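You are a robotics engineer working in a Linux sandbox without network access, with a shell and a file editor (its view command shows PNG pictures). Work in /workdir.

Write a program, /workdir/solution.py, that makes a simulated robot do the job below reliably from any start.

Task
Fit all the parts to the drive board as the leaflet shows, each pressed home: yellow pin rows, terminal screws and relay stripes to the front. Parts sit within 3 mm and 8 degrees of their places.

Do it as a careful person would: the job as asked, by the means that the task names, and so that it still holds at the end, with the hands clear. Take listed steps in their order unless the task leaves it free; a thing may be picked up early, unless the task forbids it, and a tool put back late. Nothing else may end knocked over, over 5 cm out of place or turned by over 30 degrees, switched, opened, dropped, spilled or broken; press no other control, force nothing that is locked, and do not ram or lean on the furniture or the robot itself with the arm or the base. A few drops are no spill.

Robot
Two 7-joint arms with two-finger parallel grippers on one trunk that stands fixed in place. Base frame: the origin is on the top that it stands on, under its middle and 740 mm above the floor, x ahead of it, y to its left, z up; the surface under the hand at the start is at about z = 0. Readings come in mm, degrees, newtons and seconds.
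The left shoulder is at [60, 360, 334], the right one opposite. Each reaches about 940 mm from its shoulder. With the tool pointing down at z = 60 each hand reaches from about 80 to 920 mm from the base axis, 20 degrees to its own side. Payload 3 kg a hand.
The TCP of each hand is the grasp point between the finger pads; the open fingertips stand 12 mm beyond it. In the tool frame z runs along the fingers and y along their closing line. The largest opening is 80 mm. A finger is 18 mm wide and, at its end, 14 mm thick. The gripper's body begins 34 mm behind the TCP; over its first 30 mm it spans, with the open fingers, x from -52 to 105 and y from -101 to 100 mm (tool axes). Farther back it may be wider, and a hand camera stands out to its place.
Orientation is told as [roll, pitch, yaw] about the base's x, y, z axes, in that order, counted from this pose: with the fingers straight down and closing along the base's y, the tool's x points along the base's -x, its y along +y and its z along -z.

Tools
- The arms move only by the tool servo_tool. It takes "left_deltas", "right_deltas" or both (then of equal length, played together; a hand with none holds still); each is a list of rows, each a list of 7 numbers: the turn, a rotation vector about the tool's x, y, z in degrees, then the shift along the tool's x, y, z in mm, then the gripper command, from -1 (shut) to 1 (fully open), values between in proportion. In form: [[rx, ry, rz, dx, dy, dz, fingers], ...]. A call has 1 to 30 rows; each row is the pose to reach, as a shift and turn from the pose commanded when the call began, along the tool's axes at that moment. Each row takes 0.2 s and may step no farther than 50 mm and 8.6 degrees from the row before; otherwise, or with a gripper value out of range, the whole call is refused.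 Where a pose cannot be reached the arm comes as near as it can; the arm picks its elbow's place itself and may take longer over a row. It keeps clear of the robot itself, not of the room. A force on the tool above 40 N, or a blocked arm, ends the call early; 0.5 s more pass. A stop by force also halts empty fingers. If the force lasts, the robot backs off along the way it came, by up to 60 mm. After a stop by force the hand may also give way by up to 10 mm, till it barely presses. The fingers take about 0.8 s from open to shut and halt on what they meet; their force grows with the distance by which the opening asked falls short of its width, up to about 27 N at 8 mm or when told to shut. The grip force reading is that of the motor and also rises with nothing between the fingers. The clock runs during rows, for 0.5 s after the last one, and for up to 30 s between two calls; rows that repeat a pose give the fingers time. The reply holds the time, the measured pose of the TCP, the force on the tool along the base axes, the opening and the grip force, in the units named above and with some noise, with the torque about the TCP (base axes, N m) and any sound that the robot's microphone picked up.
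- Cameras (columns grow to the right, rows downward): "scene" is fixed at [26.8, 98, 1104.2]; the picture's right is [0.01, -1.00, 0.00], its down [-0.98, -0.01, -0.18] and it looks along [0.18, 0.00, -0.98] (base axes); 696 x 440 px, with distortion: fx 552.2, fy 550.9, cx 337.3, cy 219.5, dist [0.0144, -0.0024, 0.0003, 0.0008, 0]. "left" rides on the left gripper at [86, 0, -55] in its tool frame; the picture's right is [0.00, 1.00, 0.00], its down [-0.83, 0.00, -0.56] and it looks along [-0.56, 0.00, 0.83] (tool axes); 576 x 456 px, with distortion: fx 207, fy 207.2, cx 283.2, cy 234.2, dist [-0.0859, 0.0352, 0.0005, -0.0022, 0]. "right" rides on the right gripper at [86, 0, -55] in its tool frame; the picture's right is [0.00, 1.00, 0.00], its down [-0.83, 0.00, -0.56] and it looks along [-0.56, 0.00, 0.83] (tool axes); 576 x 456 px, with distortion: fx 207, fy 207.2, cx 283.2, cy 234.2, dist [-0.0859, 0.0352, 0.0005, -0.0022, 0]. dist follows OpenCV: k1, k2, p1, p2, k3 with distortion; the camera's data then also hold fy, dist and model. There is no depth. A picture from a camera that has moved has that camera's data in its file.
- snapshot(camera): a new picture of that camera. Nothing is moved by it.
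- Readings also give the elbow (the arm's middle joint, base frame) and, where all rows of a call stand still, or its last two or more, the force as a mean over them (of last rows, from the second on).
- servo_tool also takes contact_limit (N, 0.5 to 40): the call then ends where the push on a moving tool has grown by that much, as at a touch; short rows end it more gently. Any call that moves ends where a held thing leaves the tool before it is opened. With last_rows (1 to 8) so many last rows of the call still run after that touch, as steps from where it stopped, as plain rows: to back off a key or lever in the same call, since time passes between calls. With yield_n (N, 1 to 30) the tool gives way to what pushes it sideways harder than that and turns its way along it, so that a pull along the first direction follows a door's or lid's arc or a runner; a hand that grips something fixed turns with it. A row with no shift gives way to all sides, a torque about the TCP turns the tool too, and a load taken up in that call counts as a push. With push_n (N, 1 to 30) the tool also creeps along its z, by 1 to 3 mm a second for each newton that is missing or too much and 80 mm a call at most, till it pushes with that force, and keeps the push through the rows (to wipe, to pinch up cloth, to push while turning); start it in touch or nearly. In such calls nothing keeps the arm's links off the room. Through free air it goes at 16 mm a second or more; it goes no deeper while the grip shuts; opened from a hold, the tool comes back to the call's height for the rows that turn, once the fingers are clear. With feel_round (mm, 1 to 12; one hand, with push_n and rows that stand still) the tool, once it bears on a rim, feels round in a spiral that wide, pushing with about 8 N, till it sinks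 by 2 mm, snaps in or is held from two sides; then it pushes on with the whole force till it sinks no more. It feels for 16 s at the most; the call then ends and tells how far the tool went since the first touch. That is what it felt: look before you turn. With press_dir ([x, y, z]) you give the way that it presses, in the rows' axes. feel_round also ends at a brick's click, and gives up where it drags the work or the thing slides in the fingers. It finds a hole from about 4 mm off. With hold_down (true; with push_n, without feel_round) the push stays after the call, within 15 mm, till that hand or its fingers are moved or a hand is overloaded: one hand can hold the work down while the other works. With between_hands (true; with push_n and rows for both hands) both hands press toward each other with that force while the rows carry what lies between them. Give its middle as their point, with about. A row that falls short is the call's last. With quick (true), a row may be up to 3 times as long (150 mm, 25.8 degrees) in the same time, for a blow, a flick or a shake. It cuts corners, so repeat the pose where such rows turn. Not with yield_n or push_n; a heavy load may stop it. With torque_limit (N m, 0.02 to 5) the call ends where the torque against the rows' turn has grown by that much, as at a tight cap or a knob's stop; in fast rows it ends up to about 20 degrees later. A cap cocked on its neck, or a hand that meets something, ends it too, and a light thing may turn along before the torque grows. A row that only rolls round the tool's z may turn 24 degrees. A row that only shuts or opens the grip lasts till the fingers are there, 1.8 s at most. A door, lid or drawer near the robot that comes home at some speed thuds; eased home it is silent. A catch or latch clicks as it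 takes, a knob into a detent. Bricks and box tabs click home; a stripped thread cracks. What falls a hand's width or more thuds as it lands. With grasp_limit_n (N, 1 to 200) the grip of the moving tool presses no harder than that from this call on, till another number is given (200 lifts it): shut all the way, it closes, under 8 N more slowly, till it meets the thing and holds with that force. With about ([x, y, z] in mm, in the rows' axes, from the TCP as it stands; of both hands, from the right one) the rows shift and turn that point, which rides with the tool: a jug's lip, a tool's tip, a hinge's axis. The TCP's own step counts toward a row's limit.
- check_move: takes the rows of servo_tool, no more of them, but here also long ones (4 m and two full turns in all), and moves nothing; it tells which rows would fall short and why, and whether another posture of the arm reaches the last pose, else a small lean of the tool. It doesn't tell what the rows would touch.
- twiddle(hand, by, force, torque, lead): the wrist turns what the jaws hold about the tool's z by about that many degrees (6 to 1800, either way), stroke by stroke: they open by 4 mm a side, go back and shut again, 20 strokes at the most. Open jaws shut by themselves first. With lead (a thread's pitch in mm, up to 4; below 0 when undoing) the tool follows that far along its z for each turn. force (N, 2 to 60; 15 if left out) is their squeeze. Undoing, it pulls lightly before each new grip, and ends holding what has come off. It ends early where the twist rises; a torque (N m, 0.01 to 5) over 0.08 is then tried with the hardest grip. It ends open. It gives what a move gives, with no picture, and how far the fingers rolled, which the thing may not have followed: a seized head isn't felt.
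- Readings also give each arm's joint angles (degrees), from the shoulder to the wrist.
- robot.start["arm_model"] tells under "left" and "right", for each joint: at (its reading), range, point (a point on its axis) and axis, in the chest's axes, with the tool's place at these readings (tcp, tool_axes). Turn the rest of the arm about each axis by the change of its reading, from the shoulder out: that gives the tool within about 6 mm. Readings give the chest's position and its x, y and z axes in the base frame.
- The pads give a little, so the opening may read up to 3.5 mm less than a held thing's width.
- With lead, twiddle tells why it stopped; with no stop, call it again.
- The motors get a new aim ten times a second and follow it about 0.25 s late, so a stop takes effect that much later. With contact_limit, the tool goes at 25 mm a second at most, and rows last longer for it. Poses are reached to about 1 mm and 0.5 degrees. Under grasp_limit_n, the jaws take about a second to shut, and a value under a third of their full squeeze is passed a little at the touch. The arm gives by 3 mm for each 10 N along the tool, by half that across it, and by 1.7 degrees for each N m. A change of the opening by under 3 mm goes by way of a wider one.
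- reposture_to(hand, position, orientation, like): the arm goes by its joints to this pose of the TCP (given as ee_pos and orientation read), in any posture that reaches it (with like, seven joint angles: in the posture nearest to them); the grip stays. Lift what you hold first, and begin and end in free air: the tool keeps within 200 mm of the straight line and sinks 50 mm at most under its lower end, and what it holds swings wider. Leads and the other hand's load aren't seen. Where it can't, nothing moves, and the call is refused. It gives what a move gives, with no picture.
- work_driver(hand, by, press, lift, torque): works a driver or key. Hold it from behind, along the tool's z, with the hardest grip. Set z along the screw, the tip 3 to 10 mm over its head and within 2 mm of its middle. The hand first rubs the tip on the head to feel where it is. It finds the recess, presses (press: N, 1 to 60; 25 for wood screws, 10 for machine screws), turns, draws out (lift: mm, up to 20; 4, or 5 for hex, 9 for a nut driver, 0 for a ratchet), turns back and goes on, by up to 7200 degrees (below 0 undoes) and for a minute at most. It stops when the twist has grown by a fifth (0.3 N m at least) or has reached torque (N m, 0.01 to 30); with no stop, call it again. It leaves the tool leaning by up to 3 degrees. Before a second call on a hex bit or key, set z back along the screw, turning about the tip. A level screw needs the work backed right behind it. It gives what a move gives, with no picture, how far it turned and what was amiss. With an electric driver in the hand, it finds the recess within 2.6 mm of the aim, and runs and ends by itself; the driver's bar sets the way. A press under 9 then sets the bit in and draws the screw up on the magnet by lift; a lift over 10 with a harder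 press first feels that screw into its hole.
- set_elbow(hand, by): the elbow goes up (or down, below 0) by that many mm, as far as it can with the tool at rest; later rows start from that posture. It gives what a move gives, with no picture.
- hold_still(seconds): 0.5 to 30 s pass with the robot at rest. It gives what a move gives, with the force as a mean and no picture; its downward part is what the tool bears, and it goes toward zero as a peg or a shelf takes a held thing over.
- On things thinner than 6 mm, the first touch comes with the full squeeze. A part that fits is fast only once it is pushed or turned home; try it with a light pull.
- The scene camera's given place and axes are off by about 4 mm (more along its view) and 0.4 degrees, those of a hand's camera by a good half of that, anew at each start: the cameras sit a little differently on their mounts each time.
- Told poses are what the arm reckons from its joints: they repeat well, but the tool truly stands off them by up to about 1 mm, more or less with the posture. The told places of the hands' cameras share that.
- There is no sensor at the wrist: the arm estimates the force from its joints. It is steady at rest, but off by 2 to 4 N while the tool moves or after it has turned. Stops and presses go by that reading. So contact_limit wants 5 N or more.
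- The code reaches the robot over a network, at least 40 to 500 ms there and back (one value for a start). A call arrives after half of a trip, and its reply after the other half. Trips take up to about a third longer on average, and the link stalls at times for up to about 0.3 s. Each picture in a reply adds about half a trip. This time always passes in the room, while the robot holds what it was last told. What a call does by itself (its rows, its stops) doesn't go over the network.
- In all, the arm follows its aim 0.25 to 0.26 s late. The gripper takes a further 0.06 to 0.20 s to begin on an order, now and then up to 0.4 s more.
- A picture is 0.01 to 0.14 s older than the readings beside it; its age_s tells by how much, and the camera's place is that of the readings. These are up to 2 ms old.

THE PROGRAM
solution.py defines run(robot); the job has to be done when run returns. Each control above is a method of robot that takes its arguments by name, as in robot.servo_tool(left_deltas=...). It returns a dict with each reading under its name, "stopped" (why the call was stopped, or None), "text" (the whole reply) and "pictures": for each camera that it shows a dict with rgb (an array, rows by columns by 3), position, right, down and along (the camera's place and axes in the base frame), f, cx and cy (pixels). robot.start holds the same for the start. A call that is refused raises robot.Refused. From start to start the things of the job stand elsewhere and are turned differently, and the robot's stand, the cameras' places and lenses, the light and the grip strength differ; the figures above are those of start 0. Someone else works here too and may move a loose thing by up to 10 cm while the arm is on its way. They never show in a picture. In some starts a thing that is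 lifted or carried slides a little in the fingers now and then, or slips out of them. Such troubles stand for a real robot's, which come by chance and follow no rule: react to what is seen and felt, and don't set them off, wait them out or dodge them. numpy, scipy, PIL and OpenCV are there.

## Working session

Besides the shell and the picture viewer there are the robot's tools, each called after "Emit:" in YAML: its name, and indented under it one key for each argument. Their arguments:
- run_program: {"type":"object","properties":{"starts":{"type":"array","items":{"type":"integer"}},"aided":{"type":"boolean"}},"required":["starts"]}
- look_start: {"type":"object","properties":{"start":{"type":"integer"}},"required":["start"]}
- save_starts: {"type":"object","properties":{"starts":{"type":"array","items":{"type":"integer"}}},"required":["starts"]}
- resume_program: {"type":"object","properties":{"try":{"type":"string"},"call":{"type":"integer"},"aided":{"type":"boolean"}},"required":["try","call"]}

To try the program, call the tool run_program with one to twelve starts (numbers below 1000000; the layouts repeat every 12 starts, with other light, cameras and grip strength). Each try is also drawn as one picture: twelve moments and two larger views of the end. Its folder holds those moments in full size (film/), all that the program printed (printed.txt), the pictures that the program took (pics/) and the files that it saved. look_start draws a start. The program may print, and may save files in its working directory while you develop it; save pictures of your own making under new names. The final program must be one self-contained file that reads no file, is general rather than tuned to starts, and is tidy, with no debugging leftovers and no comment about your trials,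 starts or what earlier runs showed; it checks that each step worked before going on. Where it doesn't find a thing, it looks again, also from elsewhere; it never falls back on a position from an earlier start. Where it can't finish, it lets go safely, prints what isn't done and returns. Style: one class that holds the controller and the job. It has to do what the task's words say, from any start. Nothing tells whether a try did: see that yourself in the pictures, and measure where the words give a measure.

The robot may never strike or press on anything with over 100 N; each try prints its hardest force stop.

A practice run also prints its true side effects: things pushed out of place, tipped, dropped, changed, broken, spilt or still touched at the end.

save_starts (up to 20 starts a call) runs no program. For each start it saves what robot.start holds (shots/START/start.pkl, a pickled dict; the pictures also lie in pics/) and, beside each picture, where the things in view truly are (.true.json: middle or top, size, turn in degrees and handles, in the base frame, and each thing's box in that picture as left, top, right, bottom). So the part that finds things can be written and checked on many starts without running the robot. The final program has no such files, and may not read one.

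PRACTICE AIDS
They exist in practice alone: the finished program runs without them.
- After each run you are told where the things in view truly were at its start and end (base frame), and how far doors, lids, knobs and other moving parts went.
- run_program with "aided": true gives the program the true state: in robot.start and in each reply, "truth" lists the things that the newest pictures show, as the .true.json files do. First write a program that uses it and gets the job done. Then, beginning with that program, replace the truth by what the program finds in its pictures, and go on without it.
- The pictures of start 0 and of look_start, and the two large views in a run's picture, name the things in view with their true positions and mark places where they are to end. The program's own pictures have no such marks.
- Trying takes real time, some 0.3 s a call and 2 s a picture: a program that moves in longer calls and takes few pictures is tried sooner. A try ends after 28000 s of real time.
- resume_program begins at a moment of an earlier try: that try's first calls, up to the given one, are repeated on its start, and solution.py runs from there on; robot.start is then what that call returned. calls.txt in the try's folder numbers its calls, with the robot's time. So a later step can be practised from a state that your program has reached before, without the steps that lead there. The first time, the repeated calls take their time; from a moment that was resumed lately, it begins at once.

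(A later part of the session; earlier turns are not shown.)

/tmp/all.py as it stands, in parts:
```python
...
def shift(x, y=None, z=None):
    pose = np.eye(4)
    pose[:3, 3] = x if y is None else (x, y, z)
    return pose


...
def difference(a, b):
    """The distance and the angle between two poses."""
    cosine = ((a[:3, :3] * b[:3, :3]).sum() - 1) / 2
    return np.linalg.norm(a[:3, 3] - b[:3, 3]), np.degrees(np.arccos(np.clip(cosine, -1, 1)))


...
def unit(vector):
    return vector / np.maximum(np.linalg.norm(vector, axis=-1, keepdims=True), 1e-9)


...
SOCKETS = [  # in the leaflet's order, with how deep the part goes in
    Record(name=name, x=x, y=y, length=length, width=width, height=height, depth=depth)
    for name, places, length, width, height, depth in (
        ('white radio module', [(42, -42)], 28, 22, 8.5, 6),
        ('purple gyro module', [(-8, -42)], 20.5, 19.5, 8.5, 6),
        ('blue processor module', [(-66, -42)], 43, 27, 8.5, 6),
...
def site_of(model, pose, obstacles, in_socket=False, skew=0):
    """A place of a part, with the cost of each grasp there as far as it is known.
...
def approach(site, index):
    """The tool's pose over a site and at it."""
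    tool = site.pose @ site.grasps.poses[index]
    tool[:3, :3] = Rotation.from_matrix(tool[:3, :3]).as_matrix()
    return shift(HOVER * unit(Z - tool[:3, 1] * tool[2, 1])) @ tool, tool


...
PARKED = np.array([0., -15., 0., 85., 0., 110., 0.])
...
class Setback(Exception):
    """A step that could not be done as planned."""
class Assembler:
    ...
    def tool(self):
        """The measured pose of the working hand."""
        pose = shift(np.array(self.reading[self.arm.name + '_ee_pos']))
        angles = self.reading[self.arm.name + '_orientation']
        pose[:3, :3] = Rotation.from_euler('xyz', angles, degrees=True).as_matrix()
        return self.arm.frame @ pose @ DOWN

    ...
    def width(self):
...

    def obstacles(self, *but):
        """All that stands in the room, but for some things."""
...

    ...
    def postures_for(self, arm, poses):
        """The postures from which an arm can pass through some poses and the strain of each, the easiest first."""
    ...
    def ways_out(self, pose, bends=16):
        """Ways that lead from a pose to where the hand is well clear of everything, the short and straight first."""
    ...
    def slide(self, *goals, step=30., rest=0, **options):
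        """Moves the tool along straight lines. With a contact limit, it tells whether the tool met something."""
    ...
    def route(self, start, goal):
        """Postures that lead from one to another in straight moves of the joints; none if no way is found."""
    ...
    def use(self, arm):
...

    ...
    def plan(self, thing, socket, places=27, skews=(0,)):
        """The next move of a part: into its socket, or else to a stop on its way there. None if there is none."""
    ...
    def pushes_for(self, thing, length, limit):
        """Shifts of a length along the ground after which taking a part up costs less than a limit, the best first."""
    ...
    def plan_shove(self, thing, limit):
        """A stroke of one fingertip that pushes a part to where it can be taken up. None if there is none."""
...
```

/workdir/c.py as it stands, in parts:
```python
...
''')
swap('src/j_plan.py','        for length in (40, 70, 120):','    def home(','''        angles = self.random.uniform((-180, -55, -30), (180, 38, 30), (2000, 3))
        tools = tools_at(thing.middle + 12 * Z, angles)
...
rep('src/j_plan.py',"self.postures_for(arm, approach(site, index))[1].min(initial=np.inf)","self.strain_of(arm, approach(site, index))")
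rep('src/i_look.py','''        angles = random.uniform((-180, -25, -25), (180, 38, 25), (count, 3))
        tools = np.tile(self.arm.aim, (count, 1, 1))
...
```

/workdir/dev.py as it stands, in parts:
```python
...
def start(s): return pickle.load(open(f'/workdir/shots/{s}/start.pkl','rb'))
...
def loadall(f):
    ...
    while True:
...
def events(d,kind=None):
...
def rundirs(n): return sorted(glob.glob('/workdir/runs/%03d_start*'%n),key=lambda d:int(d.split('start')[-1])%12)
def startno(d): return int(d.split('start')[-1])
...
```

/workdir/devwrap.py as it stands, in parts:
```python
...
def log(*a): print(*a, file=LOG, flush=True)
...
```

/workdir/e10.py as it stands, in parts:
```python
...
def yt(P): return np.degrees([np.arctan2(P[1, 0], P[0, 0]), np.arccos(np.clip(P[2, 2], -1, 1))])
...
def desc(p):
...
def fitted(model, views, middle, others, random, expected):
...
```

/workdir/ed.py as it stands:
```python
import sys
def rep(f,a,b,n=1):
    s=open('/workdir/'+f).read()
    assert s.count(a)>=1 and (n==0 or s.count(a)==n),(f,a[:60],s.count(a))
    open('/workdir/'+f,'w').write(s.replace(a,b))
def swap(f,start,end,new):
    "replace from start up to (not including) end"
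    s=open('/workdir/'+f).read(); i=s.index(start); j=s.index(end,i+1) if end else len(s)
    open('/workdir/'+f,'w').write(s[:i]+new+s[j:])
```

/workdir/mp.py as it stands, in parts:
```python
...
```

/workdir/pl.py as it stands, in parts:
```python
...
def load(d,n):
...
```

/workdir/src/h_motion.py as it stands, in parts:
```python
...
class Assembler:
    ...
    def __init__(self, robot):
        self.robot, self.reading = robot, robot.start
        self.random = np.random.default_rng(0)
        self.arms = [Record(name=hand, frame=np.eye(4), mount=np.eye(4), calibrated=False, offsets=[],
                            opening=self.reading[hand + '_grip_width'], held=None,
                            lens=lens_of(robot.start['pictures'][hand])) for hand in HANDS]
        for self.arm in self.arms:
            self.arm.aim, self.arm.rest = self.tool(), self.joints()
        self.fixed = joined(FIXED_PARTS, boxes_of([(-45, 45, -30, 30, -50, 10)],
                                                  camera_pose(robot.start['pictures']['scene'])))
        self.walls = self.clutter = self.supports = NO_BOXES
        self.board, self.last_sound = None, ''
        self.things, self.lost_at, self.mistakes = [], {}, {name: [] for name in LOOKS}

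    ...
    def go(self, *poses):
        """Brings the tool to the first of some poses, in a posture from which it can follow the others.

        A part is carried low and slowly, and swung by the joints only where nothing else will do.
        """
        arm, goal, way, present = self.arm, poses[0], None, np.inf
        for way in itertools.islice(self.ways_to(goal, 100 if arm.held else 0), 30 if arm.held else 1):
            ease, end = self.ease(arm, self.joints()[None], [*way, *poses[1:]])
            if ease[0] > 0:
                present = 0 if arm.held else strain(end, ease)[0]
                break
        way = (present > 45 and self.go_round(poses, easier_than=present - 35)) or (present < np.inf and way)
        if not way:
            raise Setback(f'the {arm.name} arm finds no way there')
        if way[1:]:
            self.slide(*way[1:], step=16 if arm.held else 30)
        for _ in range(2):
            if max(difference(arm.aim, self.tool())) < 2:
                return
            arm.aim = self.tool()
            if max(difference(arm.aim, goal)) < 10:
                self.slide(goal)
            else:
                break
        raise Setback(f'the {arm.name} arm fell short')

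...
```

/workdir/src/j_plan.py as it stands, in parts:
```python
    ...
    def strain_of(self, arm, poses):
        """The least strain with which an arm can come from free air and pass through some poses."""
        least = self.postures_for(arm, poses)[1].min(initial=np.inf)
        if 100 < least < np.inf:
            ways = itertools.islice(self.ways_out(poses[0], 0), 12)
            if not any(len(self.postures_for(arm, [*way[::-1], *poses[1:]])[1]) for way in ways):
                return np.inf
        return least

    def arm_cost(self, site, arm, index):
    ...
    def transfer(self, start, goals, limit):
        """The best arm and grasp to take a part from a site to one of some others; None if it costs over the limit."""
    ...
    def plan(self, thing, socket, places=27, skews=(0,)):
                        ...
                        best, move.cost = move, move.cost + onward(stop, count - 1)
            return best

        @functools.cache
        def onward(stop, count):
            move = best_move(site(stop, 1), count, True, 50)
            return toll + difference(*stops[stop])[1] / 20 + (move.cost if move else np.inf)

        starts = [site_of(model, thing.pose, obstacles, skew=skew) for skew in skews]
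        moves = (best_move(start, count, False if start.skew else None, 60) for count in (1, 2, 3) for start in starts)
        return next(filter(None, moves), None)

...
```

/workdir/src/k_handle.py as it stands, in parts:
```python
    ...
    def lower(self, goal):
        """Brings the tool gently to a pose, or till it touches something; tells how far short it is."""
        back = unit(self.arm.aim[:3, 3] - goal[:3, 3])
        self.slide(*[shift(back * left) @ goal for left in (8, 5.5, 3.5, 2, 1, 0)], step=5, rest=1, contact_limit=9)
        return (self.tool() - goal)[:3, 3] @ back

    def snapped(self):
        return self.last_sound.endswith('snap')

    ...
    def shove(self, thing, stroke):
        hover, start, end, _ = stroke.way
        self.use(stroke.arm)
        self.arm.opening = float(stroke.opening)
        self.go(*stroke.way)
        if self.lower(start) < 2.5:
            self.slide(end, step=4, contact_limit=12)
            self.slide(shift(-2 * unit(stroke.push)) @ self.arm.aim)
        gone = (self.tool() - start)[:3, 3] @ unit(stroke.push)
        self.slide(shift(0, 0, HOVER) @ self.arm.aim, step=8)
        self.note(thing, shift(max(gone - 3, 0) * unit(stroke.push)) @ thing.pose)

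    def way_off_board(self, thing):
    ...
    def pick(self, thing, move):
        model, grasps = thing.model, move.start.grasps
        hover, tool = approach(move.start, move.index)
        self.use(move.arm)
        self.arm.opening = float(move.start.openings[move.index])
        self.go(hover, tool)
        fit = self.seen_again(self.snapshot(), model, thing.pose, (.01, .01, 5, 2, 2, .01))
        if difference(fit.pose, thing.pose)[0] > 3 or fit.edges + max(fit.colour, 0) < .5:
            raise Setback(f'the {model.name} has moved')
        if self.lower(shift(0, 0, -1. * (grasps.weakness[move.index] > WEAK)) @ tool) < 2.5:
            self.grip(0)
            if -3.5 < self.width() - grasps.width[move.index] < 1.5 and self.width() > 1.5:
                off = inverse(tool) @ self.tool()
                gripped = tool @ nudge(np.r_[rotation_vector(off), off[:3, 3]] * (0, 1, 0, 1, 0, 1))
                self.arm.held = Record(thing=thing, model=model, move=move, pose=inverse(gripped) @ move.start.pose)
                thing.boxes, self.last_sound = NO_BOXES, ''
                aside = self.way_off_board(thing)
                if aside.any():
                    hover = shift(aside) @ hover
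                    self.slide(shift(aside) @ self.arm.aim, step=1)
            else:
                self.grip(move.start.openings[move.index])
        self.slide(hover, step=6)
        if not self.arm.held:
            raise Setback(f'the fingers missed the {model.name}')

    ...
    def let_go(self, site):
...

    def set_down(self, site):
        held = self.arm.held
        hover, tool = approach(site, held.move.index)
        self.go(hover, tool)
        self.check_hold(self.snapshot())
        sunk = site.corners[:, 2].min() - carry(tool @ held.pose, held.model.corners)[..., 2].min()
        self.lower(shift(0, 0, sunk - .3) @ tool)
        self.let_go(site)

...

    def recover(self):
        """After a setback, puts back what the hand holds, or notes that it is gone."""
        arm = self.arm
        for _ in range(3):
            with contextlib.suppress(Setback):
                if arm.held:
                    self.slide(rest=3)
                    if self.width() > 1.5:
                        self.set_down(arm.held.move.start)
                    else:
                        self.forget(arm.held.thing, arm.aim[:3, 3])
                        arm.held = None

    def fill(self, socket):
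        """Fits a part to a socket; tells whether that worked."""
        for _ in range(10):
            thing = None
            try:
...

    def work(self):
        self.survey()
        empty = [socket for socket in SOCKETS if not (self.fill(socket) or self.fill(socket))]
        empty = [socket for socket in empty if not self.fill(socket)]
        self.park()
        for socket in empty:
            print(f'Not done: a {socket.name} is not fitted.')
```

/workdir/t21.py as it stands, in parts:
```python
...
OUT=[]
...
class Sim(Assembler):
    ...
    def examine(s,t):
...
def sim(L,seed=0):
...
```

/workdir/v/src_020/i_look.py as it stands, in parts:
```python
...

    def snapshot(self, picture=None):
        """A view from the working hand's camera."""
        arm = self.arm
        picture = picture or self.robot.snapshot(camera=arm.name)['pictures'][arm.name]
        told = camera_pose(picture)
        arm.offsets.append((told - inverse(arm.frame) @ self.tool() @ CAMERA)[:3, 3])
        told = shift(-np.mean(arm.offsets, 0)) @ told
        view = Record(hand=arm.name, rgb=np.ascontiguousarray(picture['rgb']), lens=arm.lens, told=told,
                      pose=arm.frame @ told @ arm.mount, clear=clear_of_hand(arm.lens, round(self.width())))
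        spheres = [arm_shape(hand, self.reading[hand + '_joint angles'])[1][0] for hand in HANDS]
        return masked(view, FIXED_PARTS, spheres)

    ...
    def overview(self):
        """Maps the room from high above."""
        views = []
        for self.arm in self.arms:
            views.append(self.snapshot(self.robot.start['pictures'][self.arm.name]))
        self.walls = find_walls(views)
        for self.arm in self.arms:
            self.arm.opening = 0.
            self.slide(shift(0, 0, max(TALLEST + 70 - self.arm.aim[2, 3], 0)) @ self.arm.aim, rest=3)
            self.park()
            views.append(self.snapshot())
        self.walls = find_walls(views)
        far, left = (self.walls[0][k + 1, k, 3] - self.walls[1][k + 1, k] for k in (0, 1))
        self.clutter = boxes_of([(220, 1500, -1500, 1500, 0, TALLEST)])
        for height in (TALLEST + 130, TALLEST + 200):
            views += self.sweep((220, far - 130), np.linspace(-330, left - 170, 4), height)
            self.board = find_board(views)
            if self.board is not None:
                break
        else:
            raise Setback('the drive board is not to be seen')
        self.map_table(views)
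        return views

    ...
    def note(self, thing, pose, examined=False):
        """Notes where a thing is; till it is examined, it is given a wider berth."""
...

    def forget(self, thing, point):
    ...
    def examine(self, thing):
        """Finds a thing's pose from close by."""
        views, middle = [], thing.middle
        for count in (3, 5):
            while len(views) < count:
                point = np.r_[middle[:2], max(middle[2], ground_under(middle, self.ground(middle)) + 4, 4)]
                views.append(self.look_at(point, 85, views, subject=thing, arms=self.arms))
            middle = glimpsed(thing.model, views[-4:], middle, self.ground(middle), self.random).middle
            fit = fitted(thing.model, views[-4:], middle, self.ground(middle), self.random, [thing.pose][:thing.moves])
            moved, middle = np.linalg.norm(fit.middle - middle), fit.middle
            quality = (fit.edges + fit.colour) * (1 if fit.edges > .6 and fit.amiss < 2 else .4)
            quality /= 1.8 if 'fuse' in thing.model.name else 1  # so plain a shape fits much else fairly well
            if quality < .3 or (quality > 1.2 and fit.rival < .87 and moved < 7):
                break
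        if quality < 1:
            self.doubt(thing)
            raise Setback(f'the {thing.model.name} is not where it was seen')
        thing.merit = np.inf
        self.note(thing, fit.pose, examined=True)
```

```bash
cd /workdir && cat > a.py <<'E'
from t12 import *
WALL=[550,550,550,550,800,650,750,700,750,650,650,650]
o=[]
for r in (18,19,20):
  for d in rundirs(r):
    w=pickle.load(open(d+'/events.pk','rb')) if 0 else loadall(d+'/events.pk')[0].walls; o.append((startno(d),round(float(w[0][0,1,3]+w[1][0,1]-WALL[startno(d)%12]),1)))
print(o)
E
python3 a.py; cat t21.py t22.py t13.py
```

```text
[(96, -15.7), (97, -15.2), (99, -15.2), (101, -16.2), (108, -15.7), (113, -15.2), (105, -15.2), (106, -14.7), (107, -15.7), (120, -15.7), (110, -16.2), (112, -14.7), (114, -16.2), (115, -14.7), (116, -14.7)]
# kinematic run of the whole job on stored worlds: t21.py "range(12)" [seed]
from t12 import *
import dev
class Mock:
    class Refused(Exception): pass
    def __init__(s):
        s.start=dict(start(0)); s.r=dict(s.start); s.q={h:PARKED.copy() for h in HANDS}; s.r['stopped']=None; s.n=0; s.re=0; s.worst=99
        for h in HANDS: s.r[h+'_grip_width']=0; s.upd(h)
        s.start.update({k:v for k,v in s.r.items() if k!='pictures'})
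    def upd(s,h):
        s.n+=1; T=arm_shape(h,s.q[h])[0][0]; s.r=dict(s.r,pictures={}); s.r[h+'_joint angles']=s.q[h].tolist(); s.r[h+'_ee_pos']=T[:3,3].round(1).tolist(); s.r[h+'_orientation']=Rotation.from_matrix((T@DOWN)[:3,:3]).as_euler('xyz',degrees=True).round(1).tolist(); return s.r
    def servo_tool(s,**kw):
        h='left' if 'left_deltas' in kw else 'right'; rows=np.array(kw[h+'_deltas']); T=s.job.arm.aim
        tr=followed(h,s.q[h][None],np.array([T@nudge(r) for r in rows]))[0][0]; s.worst=min(s.worst,s.job.slack(s.job.arm,tr).min())
        s.q[h]=tr[-1]; s.r[h+'_grip_width']=max((rows[-1,6]+1)*40,s.job.w); return s.upd(h)
    def reposture_to(s,hand,like,**kw): s.q[hand]=np.array(like); s.job.arm.held and OUT.append('!swung'); s.re+=1; return s.upd(hand)
OUT=[]
_i=Setback.__init__
def _l(self,*a): OUT.append('!%s(%s)'%(a[0][-24:],'<'.join(f.name for f in __import__('traceback').extract_stack()[-4:-2][::-1]))); _i(self,*a)
Setback.__init__=_l
class Sim(Assembler):
    w=0; failed=()
    def snapshot(s): s.robot.n+=1; return Record(pose=s.tool()@CAMERA)
    def examine(s,t):
        V=[]; m=carry(t.true,t.model.middle)
        for _ in range(3): V.append(s.look_at(np.r_[m[:2],max(m[2],ground_under(m,s.ground(m))+4,4)],85,V,subject=t,arms=s.arms))
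        s.note(t,t.true,True)
    def seen_again(s,v,m,p,*a): return Record(pose=p,edges=2,colour=1)
    def board_offset(s,v): return np.zeros(3)
    def take_stock(s,v): pass
    def survey(s): pass
    def doubt(s,t): raise StopIteration
    def pick(s,t,p):
        s.move=p; OUT.append('| '+desc(p)); s.cost+=p.cost+25*bool(p.start.skew or p.start.grasps.weakness[p.index]>4.5); super().pick(t,p)
    def shove(s,t,k):
        OUT.append('| SHOVE %s %s c%.1f o%.0f t%.0f'%(k.arm.name[0],k.push.round(),k.cost,k.opening,tilt(k.way[1]))); s.cost+=25; super().shove(t,k); t.true=t.pose
    def grip(s,o): s.w=0 if o else float(s.move.start.grasps.width[s.move.index]); super().grip(o)
    def push(s,d): s.slide(shift(0,0,2.5-d)@s.arm.aim); s.robot.n+=6; s.last_sound='snap'; return s.tool()
    def let_go(s,site):
        t=s.arm.held.thing; m=t.model; P=site.pose
        if not site.in_socket and site is not s.move.start:
            up=max(landings_of(m.name),key=lambda l:l[0]@P[2,:3])[1]; Q=about(carry(P,m.middle),leaning(P[:3,:3]@up,Z))@P
            P=shift(0,0,carry(P,m.corners)[...,2].min()-carry(Q,m.corners)[...,2].min())@Q
        t.true=P; super().let_go(site)
    def fill(s,k):
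        OUT.clear(); s.cost=0; n=s.robot.n; t0=time.time(); at={id(t):t.middle for t in s.things}
        if id(k) in s.failed: return False
        try: r=super().fill(k)
        except StopIteration: r=False; s.failed+=(id(k),)
        t=min((t for t in s.things if t.model.name==k.name),key=lambda t:np.linalg.norm(t.middle-s.home(k)[:3,3]) if r else -t.setbacks)
        if not r or s.cost>25 or any(o[0]=='!' for o in OUT): s.out.append('L%d %s %s %s %dc %.0fs '%(s.L,k.name[:10],at[id(t)].round().astype(int),'' if r else 'FAIL',s.robot.n-n,time.time()-t0)+' '.join(dict.fromkeys(OUT))[:330])
        return r
def sim(L,seed=0):
    j=Sim(Mock()); j.robot.job=j; w=W[L]; vars(j).update(vars(w)); j.arm=j.arms[0]; j.L=L; j.out=[]; j.random=np.random.default_rng(seed)
    j.things=[Record(model=model_of(n),snapped=False,merit=9,moves=0,presses=0,setbacks=0,true=p) for n,p in w.parts]
    for t in j.things: j.note(t,t.true)
    return j
def job(L):
    T=time.time(); j=sim(L,int((sys.argv+[0])[2])); j.work()
    print('\n'.join(j.out+['L%d calls %d repost %d slack %.0f time %.0f'%(L,j.robot.n,j.robot.re,j.robot.worst,time.time()-T)]),flush=True)
if __name__=='__main__': Pool(2).map(job,eval(sys.argv[1]),1)
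from t12 import *
def prep(L,xy):
    j=world(L); t=min(j.things,key=lambda t:np.hypot(*(t.middle[:2]-xy)))
    for u in j.things: u.setbacks=0
    for s in SOCKETS:
        if s.name==t.model.name: break
        u=next(u for u in j.things if u.model.name==s.name and not u.socket); put(u,j.home(s)); u.socket=s
    return j,t,s
if __name__=='__main__':
  for L,xy,push in ((8,(382,742),(120,0,0)),(8,(382,742),(-120,0,0)),(7,(449,-76),(-60,0,0)),(4,(160,161),(-15,26,0))):
    j,t,s=prep(L,xy); push=np.array(push,float); t0=time.time()
    S=strokes_for(t.model,t.pose,push,j.obstacles(t),j.random); print(L,push,len(S),time.time()-t0)
    for c,T,o in S[:4]: print('  ',round(c,1),T[:3,3],Rotation.from_matrix((T@DOWN)[:3,:3]).as_euler('ZYX',True),round(o),[j.postures_for(a,[shift(0,0,30)@T,T,shift(push)@T])[1].min(initial=np.inf).round() for a in j.arms])
    t0=time.time(); site=site_of(t.model,shift(push)@t.pose,j.obstacles(t)); m=j.transfer(site,[site],30); print('  then',m and desc(m),time.time()-t0)
from t12 import *
def why(L,xy,show=12):
    j=world(L); t=min(j.things,key=lambda t:np.hypot(*(t.middle[:2]-xy)))
    for s in SOCKETS:
        if s.name==t.model.name: break
        u=next(u for u in j.things if u.model.name==s.name and not u.socket); put(u,j.home(s)); u.socket=s
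    S=site_of(t.model,t.pose,j.obstacles(t)); g=S.grasps; idx=np.flatnonzero(np.isfinite(S.costs)); t0=time.time()
    for k in range(0,len(idx),500): check_room(S,idx[k:k+500])
    ok=np.flatnonzero(np.isfinite(S.costs)); ok=ok[np.argsort((S.costs+g.weakness)[ok])]; ok=ok[np.sort(np.unique(g.way[ok],return_index=True)[1])]
    print('L',L,t.model.name,t.middle,yt(t.pose),len(idx),'ways',len(ok),time.time()-t0); rows=[]
    for i in ok:
        T=approach(S,i)[1]; o=[]
        for a in j.arms:
            q=postures(a.name,T)
            if len(q):
                e=np.minimum(j.slack(a,q),joint_room(q).min(1)); k=e.argmax(); tl,c=arm_shape(a.name,q[k]); o.append((a.name[0],e[k].round(),'own',own_gap(tl,c)[0].round(),'jr',joint_room(q[k]).min().round(),j.arm_cost(S,a,i)))
        rows.append((-max([x[1] for x in o],default=-99),'xyz'[np.abs(g.poses[i][:3,1]).argmax()],tilt(T).round(),g.weakness[i].round(1),S.costs[i].round(1),o))
    for r in sorted(rows)[:show]: print('  ',*r[1:])
if __name__=='__main__':
  for a in eval(sys.argv[1]): why(*a)
```

```bash
cd /workdir && cat > a.py <<'E'
from ed import *
f='src/k_handle.py'
rep(f,'''or till it touches something; tells how far short it is."""''','''or till it just touches something; tells how far short it is."""''')
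rep(f,'''step=5, rest=1, contact_limit=9)
''','''step=5, rest=1, contact_limit=9)
        given = (self.tool() - self.arm.aim)[:3, 3] @ back
        if given > .2:
            self.slide(shift(back * (given + .3)) @ self.arm.aim)
''')
rep(f,'self.lower(shift(0, 0, sunk - .3) @ tool)','self.lower(shift(0, 0, sunk + .1) @ tool)')
rep(f,'''        self.note(thing, shift(max(gone - 3, 0) * unit(stroke.push)) @ thing.pose)
''','''        if gone < 3:
            raise Setback(f'the finger did not get to the {thing.model.name}')
        self.note(thing, shift((gone - 3) * unit(stroke.push)) @ thing.pose)
''')
f='src/i_look.py'
rep(f,'''(1 if fit.edges > .6 and fit.amiss < 2 else .4)''','''(1 if fit.edges > .6 else .4) / max(fit.amiss / 4 + .7, 1)''')
E
python3 a.py; sh mk.sh e10.py; cat > b.py <<'E'
from pl import *
j,t,s=load('020_start120',483); print(t.middle,t.moves,t.setbacks); t0=time.time()
for length in (40,70,120):
    P=j.pushes_for(t,length,45); print(length,[(round(float(c),1),p.round().tolist()) for c,p in P],time.time()-t0)
k=j.plan_shove(t,45); print(k and (k.push,k.cost),time.time()-t0)
E
python3 b.py; python3 mp.py 020_start120 483; python3 lt.py 020_start120 470 560 | cut -c1-150
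```

```text
[414.35  16.74   1.82] 1 0
40 [] 2.265972852706909
70 [] 3.7378687858581543
120 [(10.8, [104.0, -60.0, 0.0])] 4.4818878173828125
None 19.82625150680542
481 FIT yellow blade fuse e2 c1.5 r0.00 a0 rest [414.4 16.7 1.8] [-146.4 86.3] TRUE [415 17 2] 33 87
481 PLAN left x c21.7 w5.4 width 18.5 G [-0. -13.1 22.4] [19 2.5 s10]>[19 0.3 s11] skew15 @[337 -72 16] t86
483 AGAIN d [0.2 0.2 0.1] r [-0.2 -0. 0.7] e1.5 c1.5 [414.4 16.5 1.8] [-147.1 86.3] TRUE [415 17 2] 33 87
488 SETBACK the fingers missed the yellow blade fuse
493 FIT yellow blade fuse e2.1 c1.8 r0.00 a0 rest [417.2 23.1 2. ] [151.6 86.3] TRUE [417 23 2] -29 87
493 NUDGE yellow blade fuse [417.2 23.1 2. ] right [10.4 -38.6 0. ] c19.1 o24 t21
512 FIT yellow blade fuse e2 c1.8 r0.00 a0 rest [418.8 -9.2 2.1] [113.7 86.3] TRUE [419 -10 2] -66 87
512 PLAN right x c27.9 w5.2 width 18.5 G [-0. -11.4 0.4] [4 6.7 s9]>[4 0.4 s8] @[337 -72 16] t86
514 AGAIN d [0.3 -0.4 0. ] r [0. -0. -0.] e1.6 c1.7 [418.7 -9.7 2.1] [113.7 86.3] TRUE [419 -10 2] -66 87
519 AGAIN held d [-0.1 -0.1 -0.2] r [-0. -1.6 0. ] e1.5 c1.9 [328.6 -72.3 46.6] [90.2 87.9] TRUE [328 -72 47] -90 87
531 FIT yellow blade fuse e1.3 c1.8 r0.00 a0 rest [328.2 -71.8 16.9] [90.1 86.3] TRUE [328 -72 17] -90 87
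531 PLAN right x c8.7 w3.2 width 18.5 G [-0. -11.7 19.7] [56 2.4 s80]>[-30 0.6 s13] SOCKET
537 AGAIN d [0.1 -0. 0.1] r [0.1 -0. -0.1] e2.3 c1.8 [328.3 -71.8 16.9] [90.2 86.3] TRUE [328 -72 17] -90 87
542 AGAIN held d [0.2 -0.2 0.3] r [0. 2.9 -0. ] e1.4 c1.1 [273.9 50.4 62. ] [90.1 3.1] TRUE [274 50 62] -90 1
553 PUSHED 7.9 snap
560 FIT yellow blade fuse e2.3 c1.3 r0.00 a0 rest [274.3 50.4 33.2] [90.2 0. ] TRUE [274 50 33] -90 0
560 FILLED yellow blade fuse
560 FILL blue blade fuse 90 -14
```

View /workdir/v/a.png

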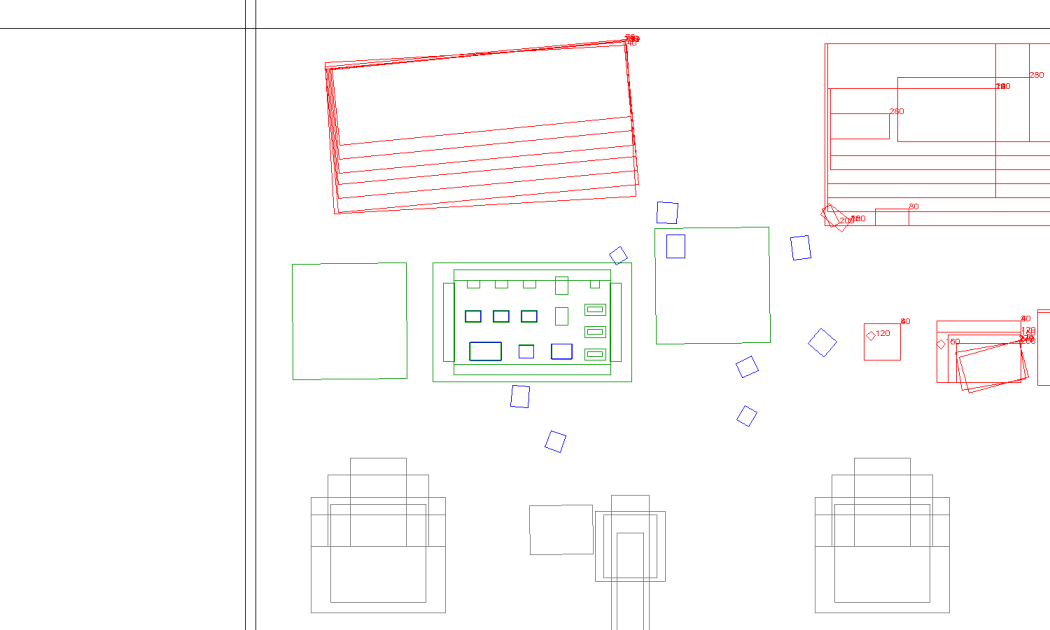

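```bash
cd /workdir && cat > a.py <<'E'
from ed import *
f='src/k_handle.py'
swap(f,'    def recover(self):','    def fill(','''    def recover(self):
        """After a setback, notes that the held part is gone, or puts it back, or at worst down where the hand is."""
        arm = self.arm
        for attempt in range(4):
            with contextlib.suppress(Setback):
                if arm.held:
                    self.slide(rest=3)
                    if self.width() < 1.5:
                        self.forget(arm.held.thing, arm.aim[:3, 3])
                        arm.held = None
                    elif attempt < 3:
                        self.set_down(arm.held.move.start)
                    else:
                        self.slide(shift(0, 0, -arm.aim[2, 3]) @ arm.aim, step=4, contact_limit=9)
                        self.let_go(arm.held.move.start)

''')
swap(f,'    def work(self):',None,'''    def insist(self, step):
        """Tries a step up to three times; tells whether it worked."""
        for _ in range(3):
            try:
                step()
                return True
            except Setback as setback:
                print(f'Setback: {setback}.')
        return False

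    def work(self):
        """Fills the sockets in the leaflet's order, comes back to those that stayed empty, and clears the hands."""
        empty = SOCKETS
        if self.insist(self.survey):
            empty = [socket for socket in empty if not (self.fill(socket) or self.fill(socket))]
            empty = [socket for socket in empty if not self.fill(socket)]
        self.insist(self.park)
        for socket in empty:
            print(f'Not done: a {socket.name} is not fitted.')
''')
f='src/i_look.py'
rep(f,'''    def snapshot(self, picture=None):''','''    def snapshot(self):''')
rep(f,'picture = picture or self.robot','picture = self.robot')
rep(f,"self.snapshot(self.robot.start['pictures'][self.arm.name])","self.snapshot()")
E
python3 a.py; sh mk.sh e10.py; cat devwrap.py | head -70; sed -i 's/def survey(s): pass/def survey(s): pass/' t21.py; (timeout 560 python3 t21.py "[7,4]" 3 | cut -c1-260)
```

```text
# ======================= development wrapper =======================
import time, pickle, copy
np.set_printoptions(suppress=True, precision=1, linewidth=200, legacy='1.25')
LOG = open('log.txt', 'w')
def log(*a): print(*a, file=LOG, flush=True)
def show(T): return '%s %s' % (T[:3, 3].round(1), Rotation.from_matrix(T[:3, :3]).as_euler('xyz', degrees=True).round(1))
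class Spy:
    def __init__(self, robot):
        self.robot, self.start, self.Refused, self.n, self.tape = robot, robot.start, robot.Refused, 0, open('tape.pk', 'wb')
        self.t0 = time.time(); self.truth = robot.start.get('truth'); self.keep('start', {}, robot.start)
    def keep(self, name, kw, r):
        if isinstance(r, dict): r = {**r, 'pictures': {c: {k: v for k, v in p.items() if k != 'rgb'} for c, p in r.get('pictures', {}).items()}}
        pickle.dump((self.n, name, kw, r), self.tape); self.tape.flush()
    def __getattr__(self, name):
        def call(**kw):
            self.n += 1
            try: r = getattr(self.robot, name)(**kw)
            except self.Refused as e:
                log('  #%d' % self.n, name, 'REFUSED', {k: np.round(v) if k != 'hand' and 'deltas' not in k else '' for k, v in kw.items()}, e); self.keep(name, kw, str(e)); raise
            self.keep(name, kw, r)
            if r.get('truth'): self.truth = r['truth']
            if 'time' in r:
                h = kw.get('hand') or ('left' if 'left_deltas' in kw else 'right')
                extra = {k: v for k, v in r.items() if not k.startswith(('left', 'right', 'chest', 'stop', 'hardest', 'head')) and k not in ('text', 'time', 'truth', 'pictures')}
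                dq = ''
                if 'like' in kw: dq = np.abs(np.array(r[h + '_joint angles']) - kw['like']).max().round()
                elif name == 'servo_tool':
                    a = self.job; q = followed(h, a.joints()[None], np.array([a.arm.aim @ nudge(np.array(row)) for row in kw[h + '_deltas']]))[0][0, -1]
                    dq = np.abs(q - r[h + '_joint angles']).max().round()
                log('  #%d' % self.n, name[:5], h[0], len(kw.get(h + '_deltas', '')), r[h + '_ee_pos'], r[h + '_orientation'], [round(x) for x in r[h + '_joint angles']], 'dq', dq, 'F', r[h + '_force'], 'w', r[h + '_grip_width'], r[h + '_grasp_force'], r['stopped'] or '', 't', r['time'], int(time.time() - self.t0), int(time.process_time()), extra or '')
            return r
        return call
def slim(x):
    if isinstance(x, Record) and hasattr(x, 'rgb') and hasattr(x, 'number'): return dict(view=x.number, hand=x.hand, pose=x.pose, told=x.told, clear=cv2.imencode('.png', x.clear)[1])
    if isinstance(x, Record) and hasattr(x, 'spots'): return dict(model=x.name)
    if isinstance(x, Record): return Record(**{k: slim(v) for k, v in vars(x).items() if k not in ('lens', 'patches')})
    if isinstance(x, (list, tuple)): return type(x)(slim(v) for v in x)
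    return x
class Dev(Assembler):
    def __init__(self, robot):
        super().__init__(Spy(robot)); self.robot.job = self; self.events = open('events.pk', 'wb')
    def snapshot(self, picture=None):
        v = super().snapshot(picture); v.number = self.robot.n if picture is None else 0
        return v
    def event(self, kind, **kw):
        pickle.dump(slim(Record(kind=kind, n=self.robot.n, walls=self.walls, clutter=self.clutter, supports=self.supports, board=self.board, things=self.things, **kw)), self.events); self.events.flush()
_init = Setback.__init__
def _logged(self, *a): log('SETBACK', *a); _init(self, *a)
Setback.__init__ = _logged
L4 white radi [385 678   6]  75c 79s | l y c12.8 w1.2 [0 0.0 s9]>[0 0.0 s17] @[312 648  14] t0 | l x c8.7 w2.9 [-10 0.1 s15]>[-10 0.4 s145] !swung
L4 purple gyr [127 614   6]  62c 69s | l x c10.4 w2.3 [-5 0.0 s116]>[-5 0.5 s155] !swung
L4 blue proce [189 699  21]  72c 20s | l x c7.9 w2.3 [-5 0.0 s43]>[-5 0.5 s136] !swung
L4 red driver [378 545  11]  51c 15s | l y c6.2 w2.1 [-10 0.4 s27]>[-10 0.1 s121] !way to its parking place(use<look_at)
L4 red driver [150 448  11]  50c 10s | l y c10.2 w2.1 [50 2.6 s130]>[50 1.6 s48] !swung
L4 yellow bla [406 314   2]  101c 37s | SHOVE r [-20. -35.   0.] c13.2 o39 t-22 | r x c22.0 w3.0 [21 1.3 s16]>[21 0.7 s18] @[576  84   2] t86 | r x c12.2 w4.0 [51 3.9 s24]>[-35 1.4 s15]
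L4 blue blade [36 98  2]  72c 18s | r x c21.8 w3.0 [-9 1.6 s79]>[-9 1.0 s21] @[576  84   2] t86 !swung | r x c9.2 w3.6 [46 1.7 s24]>[-40 1.0 s28]
L4 red blade  [160 161   2]  86c 59s | SHOVE r [-10.  39.   0.] c9.7 o79 t-3 | r x c25.7 w3.9 [-11 1.0 s16]>[-11 0.4 s18] @[576  83   2] t86 | r x c14.2 w4.0 [51 3.9 s24]>[-35 0.8 s134]
L4 orange ter [415 259  10]  41c 5s | r y c2.4 w1.3 [-5 0.0 s13]>[-5 0.1 s17] !swung
L4 green term [403 409  10]  52c 12s | l y c6.6 w1.3 [30 0.8 s119]>[30 0.6 s45] !swung
L4 green term [479 195  10]  58c 9s | l x c4.2 w1.3 [-25 0.3 s25]>[-25 0.4 s30] !swung
L4 black rela [291 221  11]  77c 21s | r x c10.1 w1.0 [-15 0.3 s20]>[60 1.9 s27] @[452 153   2] t15 | r x c2.7 w0.7 [0 0.0 s11]>[-0 0.0 s17] !swung
L4 calls 961 repost 305 slack -3 time 386
```

```bash
cd /workdir && cat > a.py <<'E'
from ed import *
rep('src/j_plan.py','''for skew in skews]
''','''for skew in skews]
        starts = [start for start in starts if self.transfer(start, [start], 40)]
''')
rep('devwrap.py','''    def snapshot(self, picture=None):
        v = super().snapshot(picture); v.number = self.robot.n if picture is None else 0''','''    def snapshot(self):
        v = super().snapshot(); v.number = self.robot.n''')
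E
python3 a.py; sh mk.sh e10.py; (timeout 570 python3 t21.py "[7,5]" 3 | cut -c1-260 | grep -v "^L. [a-z ]*\[[^]]*\]  *[0-9]*c [0-9]\?[0-9]s | [^|]*$")
```

```text
Not done: a purple gyro module is not fitted.
L5 purple gyr [132 468   5] FAIL 31c 416s | l x c19.1 w2.9 [45 2.0 s143]>[45 1.4 s48] skew30 @[152 200   0] t0 !t arm finds no way there(pick<pick) | l x c19.1 w2.7 [45 2.1 s143]>[45 1.2 s100] skew30 @[152 200   0] t0 | l x c18.7 w2.7 [45 2.1 s143]>[45 1.1 s59
L5 blue blade [445 -49   2]  62c 19s | r x c19.9 w2.8 [-4 0.8 s9]>[-4 0.4 s17] @[146  33   2] t86 !swung | r x c11.7 w4.2 [-26 1.7 s13]>[60 2.9 s78]
L5 red blade  [401  29   2]  78c 19s | l x c22.0 w2.9 [-1 3.7 s8]>[-1 0.1 s58] @[351 505  16] t86 | l x c8.7 w3.2 [56 2.0 s13]>[-30 0.7 s8] !swung
L5 calls 678 repost 149 slack -1 time 554
```

```bash
cd /workdir && (timeout 3000 python3 t21.py "[7]" 3 > l7.txt 2>&1 &) ; cat > a.py <<'E'
from t21 import *
j=sim(5,3); j.fill(SOCKETS[0]); s=SOCKETS[1]; t=next(t for t in j.things if t.model.name==s.name); print(t.middle,yt(t.pose)); j.examine(t)
t0=time.time(); print(j.plan(t,s),time.time()-t0)
for sk in (15,-15,30,-30,45,-45):
    S=site_of(t.model,t.pose,j.obstacles(t),skew=sk); m=j.transfer(S,[S],40); print(sk,m and desc(m),time.time()-t0)
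    if m:
        j.use(m.arm); m.arm.opening=float(S.openings[m.index]); P=approach(S,m.index)
        for way in itertools.islice(j.ways_out(P[0]),30):
            q,st=j.postures_for(j.arm,[*way[::-1],*P[1:]])
            if len(q): print('   ',len(way),way[-1][:3,3],q[0].round(),st[0].round(),[len(j.route(PARKED,q[0])) for _ in range(2)],time.time()-t0)
for length in (40,70,120):
    P=j.pushes_for(t,length,45); print(length,[(round(float(c),1),p.round().tolist()) for c,p in P],time.time()-t0)
E
timeout 560 python3 a.py
```

```text
[132.  468.    5.5] [77.  0.]
None 1.3969366550445557
15 None 1.8006112575531006
-15 None 2.1592109203338623
30 l x c11.9 w3.2 [50 2.9 s88]>[50 2.9 s88] skew30 @[132 468   0] t0 2.740652322769165
    2 [188.2  438.19  99.8 ] [ 80.  68. -78. 162.  51.  93. -55.] 88.0 [3, 3] 3.2871763706207275
    2 [173.71 446.56 138.03] [-18. -12. -10. 169. -10.  73.  -2.] 111.0 [1, 1] 3.3269622325897217
    2 [266.43 393.03  99.18] [ 81.  66. -79. 151.  51.  99. -44.] 88.0 [2, 3] 3.9007675647735596
    3 [191.35 453.43 100.18] [ 66.  68. -71. 153.  42.  97. -65.] 88.0 [2, 2] 4.579026460647583
    3 [182.41 451.03 100.18] [ 67.  68. -71. 155.  42.  97. -66.] 88.0 [4, 4] 5.291631460189819
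    3 [215.67 449.71  96.41] [ 65.  68. -71. 149.  42.  99. -63.] 88.0 [3, 4] 5.978540658950806
    3 [164.65 476.47 111.47] [ 78.  76. -74. 161.  46.  92. -44.] 88.0 [3, 3] 7.487094402313232
    3 [170.55 475.1  106.71] [ 77.  76. -73. 160.  47.  93. -43.] 88.0 [3, 3] 8.714604377746582
    3 [174.16 475.1  100.23] [ 76.  76. -72. 159.  48.  92. -43.] 88.0 [3, 2] 9.677874326705933
    3 [196.26 451.38 109.71] [-101.  -94.   98.  163.   65.  114.  -57.] 226.0 [2, 2] 9.95486307144165
    3 [196.7  438.83  99.57] [ 82.  62. -85. 167.  56.  87. -83.] 97.0 [3, 2] 10.42292857170105
    3 [191.29 448.21 119.01] [ 82.  64. -90. 167.  52.  89. -85.] 102.0 [2, 2] 10.72204875946045
    3 [233.97 450.18 105.89] [ 76.  63. -85. 160.  53.  89. -82.] 90.0 [2, 3] 11.312237977981567
    3 [178.99 471.97 102.8 ] [ 78.  71. -76. 162.  48.  88. -61.] 107.0 [2, 3] 12.291873216629028
    3 [180.95 473.1  118.92] [ 79.  71. -79. 162.  45.  90. -61.] 107.0 [2, 2] 12.849282264709473
    3 [192.29 457.74 105.96] [ 80.  70. -77. 160.  47.  91. -58.] 107.0 [3, 2] 13.383191347122192
-30 None 13.945791721343994
45 l x c12.9 w3.2 [50 3.4 s87]>[50 3.4 s87] skew45 @[132 468   0] t0 14.400487661361694
    2 [181.19 442.77  93.4 ] [ 67.  49. -80. 163.  44.  82. -40.] 87.0 [2, 2] 14.641844034194946
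    2 [181.09 442.83 155.92] [-28. -15.  -6. 167.  -2.  77.   1.] 97.0 [2, 2] 14.715267419815063
    2 [266.07 393.77  99.18] [ 70.  46. -78. 154.  46.  89. -28.] 87.0 [2, 2] 15.238707304000854
    3 [187.26 445.01  90.08] [ 73.  46. -83. 166.  45.  75. -53.] 89.0 [2, 3] 15.692343473434448
    3 [184.55 449.7   99.8 ] [ 74.  46. -86. 167.  43.  76. -54.] 93.0 [3, 3] 15.869212865829468
    3 [205.89 450.69  93.25] [ 71.  46. -82. 163.  43.  77. -53.] 87.0 [4, 2] 16.10224223136902
-45 l y c11.4 w2.1 [50 3.3 s82]>[50 3.3 s82] skew-45 @[132 468   0] t0 17.516783237457275
    2 [181.75 443.04  93.86] [ 67.  49. -80. 163.  44.  82. -40.] 82.0 [2, 2] 17.77263331413269
    2 [159.78 427.32 147.43] [-44. -18.  12. 172.   3.  75.  -3.] 138.0 [1, 1] 17.825181484222412
    2 [181.66 443.09 156.38] [-28. -15.  -6. 167.  -2.  77.   1.] 96.0 [2, 2] 17.972708463668823
    2 [266.63 394.03  99.64] [ 70.  46. -78. 153.  46.  89. -28.] 82.0 [2, 3] 18.683101892471313
    3 [184.88 441.23  87.38] [ 63.  47. -73. 160.  39.  81. -51.] 82.0 [2, 2] 19.324901819229126
    3 [188.4  439.2  100.26] [ 66.  46. -77. 160.  37.  83. -50.] 82.0 [3, 3] 19.643423080444336
    3 [183.94 441.78 116.83] [ 70.  46. -82. 162.  35.  85. -51.] 82.0 [2, 2] 19.803287267684937
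    3 [173.59 450.95  87.38] [-27.  -2.  -7. 170.  -6.  58.  15.] 108.0 [2, 2] 20.21855354309082
    3 [181.27 456.62  93.86] [ 71.  53. -81. 165.  47.  80. -30.] 82.0 [2, 3] 20.835733890533447
    3 [183.08 453.49  87.38] [ 70.  53. -79. 165.  48.  80. -29.] 82.0 [2, 3] 21.367682456970215
40 [(10.3, [40.0, 0.0, 0.0]), (12.0, [39.0, 10.0, 0.0]), (12.5, [35.0, 20.0, 0.0])] 36.10667157173157
70 [(7.9, [68.0, 18.0, 0.0]), (9.7, [61.0, 35.0, 0.0]), (9.8, [70.0, 0.0, 0.0]), (9.9, [49.0, 49.0, 0.0]), (10.7, [68.0, -18.0, 0.0]), (11.1, [35.0, 61.0, 0.0]), (11.6, [18.0, 68.0, 0.0]), (12.0, [61.0, -35.0, 0.0]), (15.7, [49.0, -49.0, 0.0])] 53.67418956756592
120 [(7.1, [85.0, -85.0, 0.0]), (8.9, [60.0, 104.0, 0.0]), (19.9, [60.0, -104.0, 0.0]), (20.3, [85.0, 85.0, 0.0])] 60.389275550842285
```

```bash
cd /workdir && cat > a.py <<'E'
from ed import *
rep('src/j_plan.py','''        """The least strain with which an arm can come from free air and pass through some poses."""
''','''        """The least strain with which an arm can come from free air and pass through some poses.

        It is raised where the arm has had a setback.
        """
''')
rep('src/j_plan.py','''                return np.inf
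        return least
''','''                return np.inf
        return least + 150 * sum(np.less(difference(poses[0], pose), (15, 4)).all() for pose in arm.mishaps)
''')
rep('src/h_motion.py','''_grip_width'], held=None,
''','''_grip_width'], held=None, goal=np.eye(4), mishaps=[],
''')
rep('src/h_motion.py','''        arm, goal, way, present = self.arm, poses[0], None, np.inf
''','''        arm, way, present = self.arm, None, np.inf
        arm.goal = goal = poses[0]
''')
rep('src/k_handle.py','''        arm = self.arm
        for attempt in range(4):''','''        arm = self.arm
        arm.mishaps.append(arm.goal)
        for attempt in range(4):''')
E
python3 a.py; sh mk.sh e10.py; sleep 400; cut -c1-330 l7.txt
```

```text
(no output)
```

```bash
cd /workdir && ps aux | grep t21 | head -5; pkill -f t21.py; cat > a.py <<'E'
from t21 import *
import faulthandler; faulthandler.dump_traceback_later(500,exit=True)
j=sim(7,3)
for s in SOCKETS:
    t0=time.time(); j.fill(s); print(s.name,'%.0f'%(time.time()-t0),' '.join(OUT)[:300],flush=True)
E
timeout 560 python3 a.py
```

```text
agent     8830  0.0  0.0   7696  3284 ?        S    09:48   0:00 timeout 3000 python3 t21.py [7] 3
agent     8875  0.0  0.0   4320  2648 ?        S    09:56   0:00 grep t21
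white radio module 24 | l y c12.6 w2.4 [-5 0.8 s90]>[-5 2.6 s122] !swung !swung !swung !swung !swung !swung
purple gyro module 97 | l y c13.0 w1.2 [0 0.0 s21]>[0 0.0 s11] @[504 536   0] t0 !swung | l x c8.9 w2.3 [-5 0.0 s8]>[-5 0.5 s148] !swung !swung !swung !swung !swung !swung !swung !swung !swung !swung
blue processor module 297 | l x c21.3 w2.3 [5 0.1 s207]>[5 0.1 s17] @[504 536   0] t0 !t arm finds no way there(pick<pick) | l x c25.6 w2.3 [5 0.1 s357]>[5 0.1 s18] @[504 536   0] t0 !t arm finds no way there(pick<pick) !t arm finds no way there(look_at<examine) !t arm finds no way there(look_at<examine) !t arm finds no way 
red driver module 24 | l x c4.4 w1.5 [-40 0.8 s42]>[-40 0.8 s39] !swung !swung !swung !swung
red driver module 45 | l y c7.3 w2.2 [0 0.3 s40]>[0 0.1 s131] !swung !swung !swung !swung !swung !swungTimeout (0:08:20)!
Thread 0x00007fa44b301780 (most recent call first):
  File "/tmp/all.py", line 150 in box_gap
  File "/tmp/all.py", line 306 in tool_gap
  File "/tmp/all.py", line 1257 in check_room
  File "/tmp/all.py", line 1857 in transfer
  File "/tmp/all.py", line 1909 in best_move
  File "/tmp/all.py", line 1921 in <genexpr>
  File "/tmp/all.py", line 1922 in plan
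  File "/tmp/all.py", line 2146 in move_on
  File "/tmp/all.py", line 2171 in advance
  File "/tmp/all.py", line 2199 in fill
  File "/workdir/t21.py", line 48 in fill
  File "/workdir/a.py", line 5 in <module>
```

```bash
cd /workdir && python3 - <<'E'
import re
last=0
for l in open('runs/020_start115/log.txt'):
    m=re.match(r'  #(\d+) .* t (\S+) (\d+) (\d+)',l)
    if m: n,cpu=int(m[1]),int(m[4])
    if l.startswith(('PLAN','SETBACK','FILLED')) and n<700: print(n,cpu,re.sub(r'width .*? G \[.*?\] ','',l.strip())[:130])
E
python3 mp.py 020_start115 150
```

```text
120 28 SETBACK no camera can get a view
122 32 SETBACK no camera can get a view
122 32 SETBACK no camera can get a view
146 37 SETBACK no camera can get a view
166 138 PLAN left y c13.0 w2.3 [-10 0.5 s103]>[-10 2.4 s143] SOCKET
221 177 FILLED white radio module
231 182 PLAN left y c12.2 w1.2 [0 0.1 s28]>[0 0.0 s35] @[248  56  14] t0
255 251 PLAN right x c5.6 w2.3 [-5 0.0 s14]>[-5 0.5 s53] SOCKET
295 263 FILLED purple gyro module
327 272 PLAN left y c19.6 w1.2 [5 0.0 s182]>[5 0.0 s65] @[312 584  14] t0
352 342 PLAN left x c9.6 w2.6 [-10 0.1 s70]>[-10 0.7 s144] SOCKET
391 362 FILLED blue processor module
409 371 PLAN left x c4.6 w1.5 [35 0.6 s55]>[35 0.7 s47] SOCKET
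445 391 FILLED red driver module
463 402 SETBACK the red driver module is not where it was seen
488 436 PLAN left y c8.3 w1.9 [50 1.2 s38]>[50 1.6 s92] SOCKET
526 451 FILLED red driver module
541 458 SETBACK no camera can get a view
541 458 SETBACK no camera can get a view
545 460 SETBACK no camera can get a view
545 460 SETBACK no camera can get a view
578 511 SETBACK the left arm finds no way there
578 511 SETBACK the left arm finds no way there
578 511 SETBACK no camera can get a view
600 520 SETBACK no camera can get a view
600 520 SETBACK no camera can get a view
600 520 SETBACK no red driver module is to be seen
600 520 SETBACK no camera can get a view
618 561 SETBACK no camera can get a view
618 561 SETBACK no camera can get a view
636 564 SETBACK the left arm finds no way there
636 564 SETBACK no camera can get a view
649 587 SETBACK the left arm finds no way there
649 587 SETBACK no camera can get a view
694 635 SETBACK no camera can get a view
694 635 SETBACK no camera can get a view
694 635 SETBACK no camera can get a view
699 640 SETBACK no red driver module is to be seen
```

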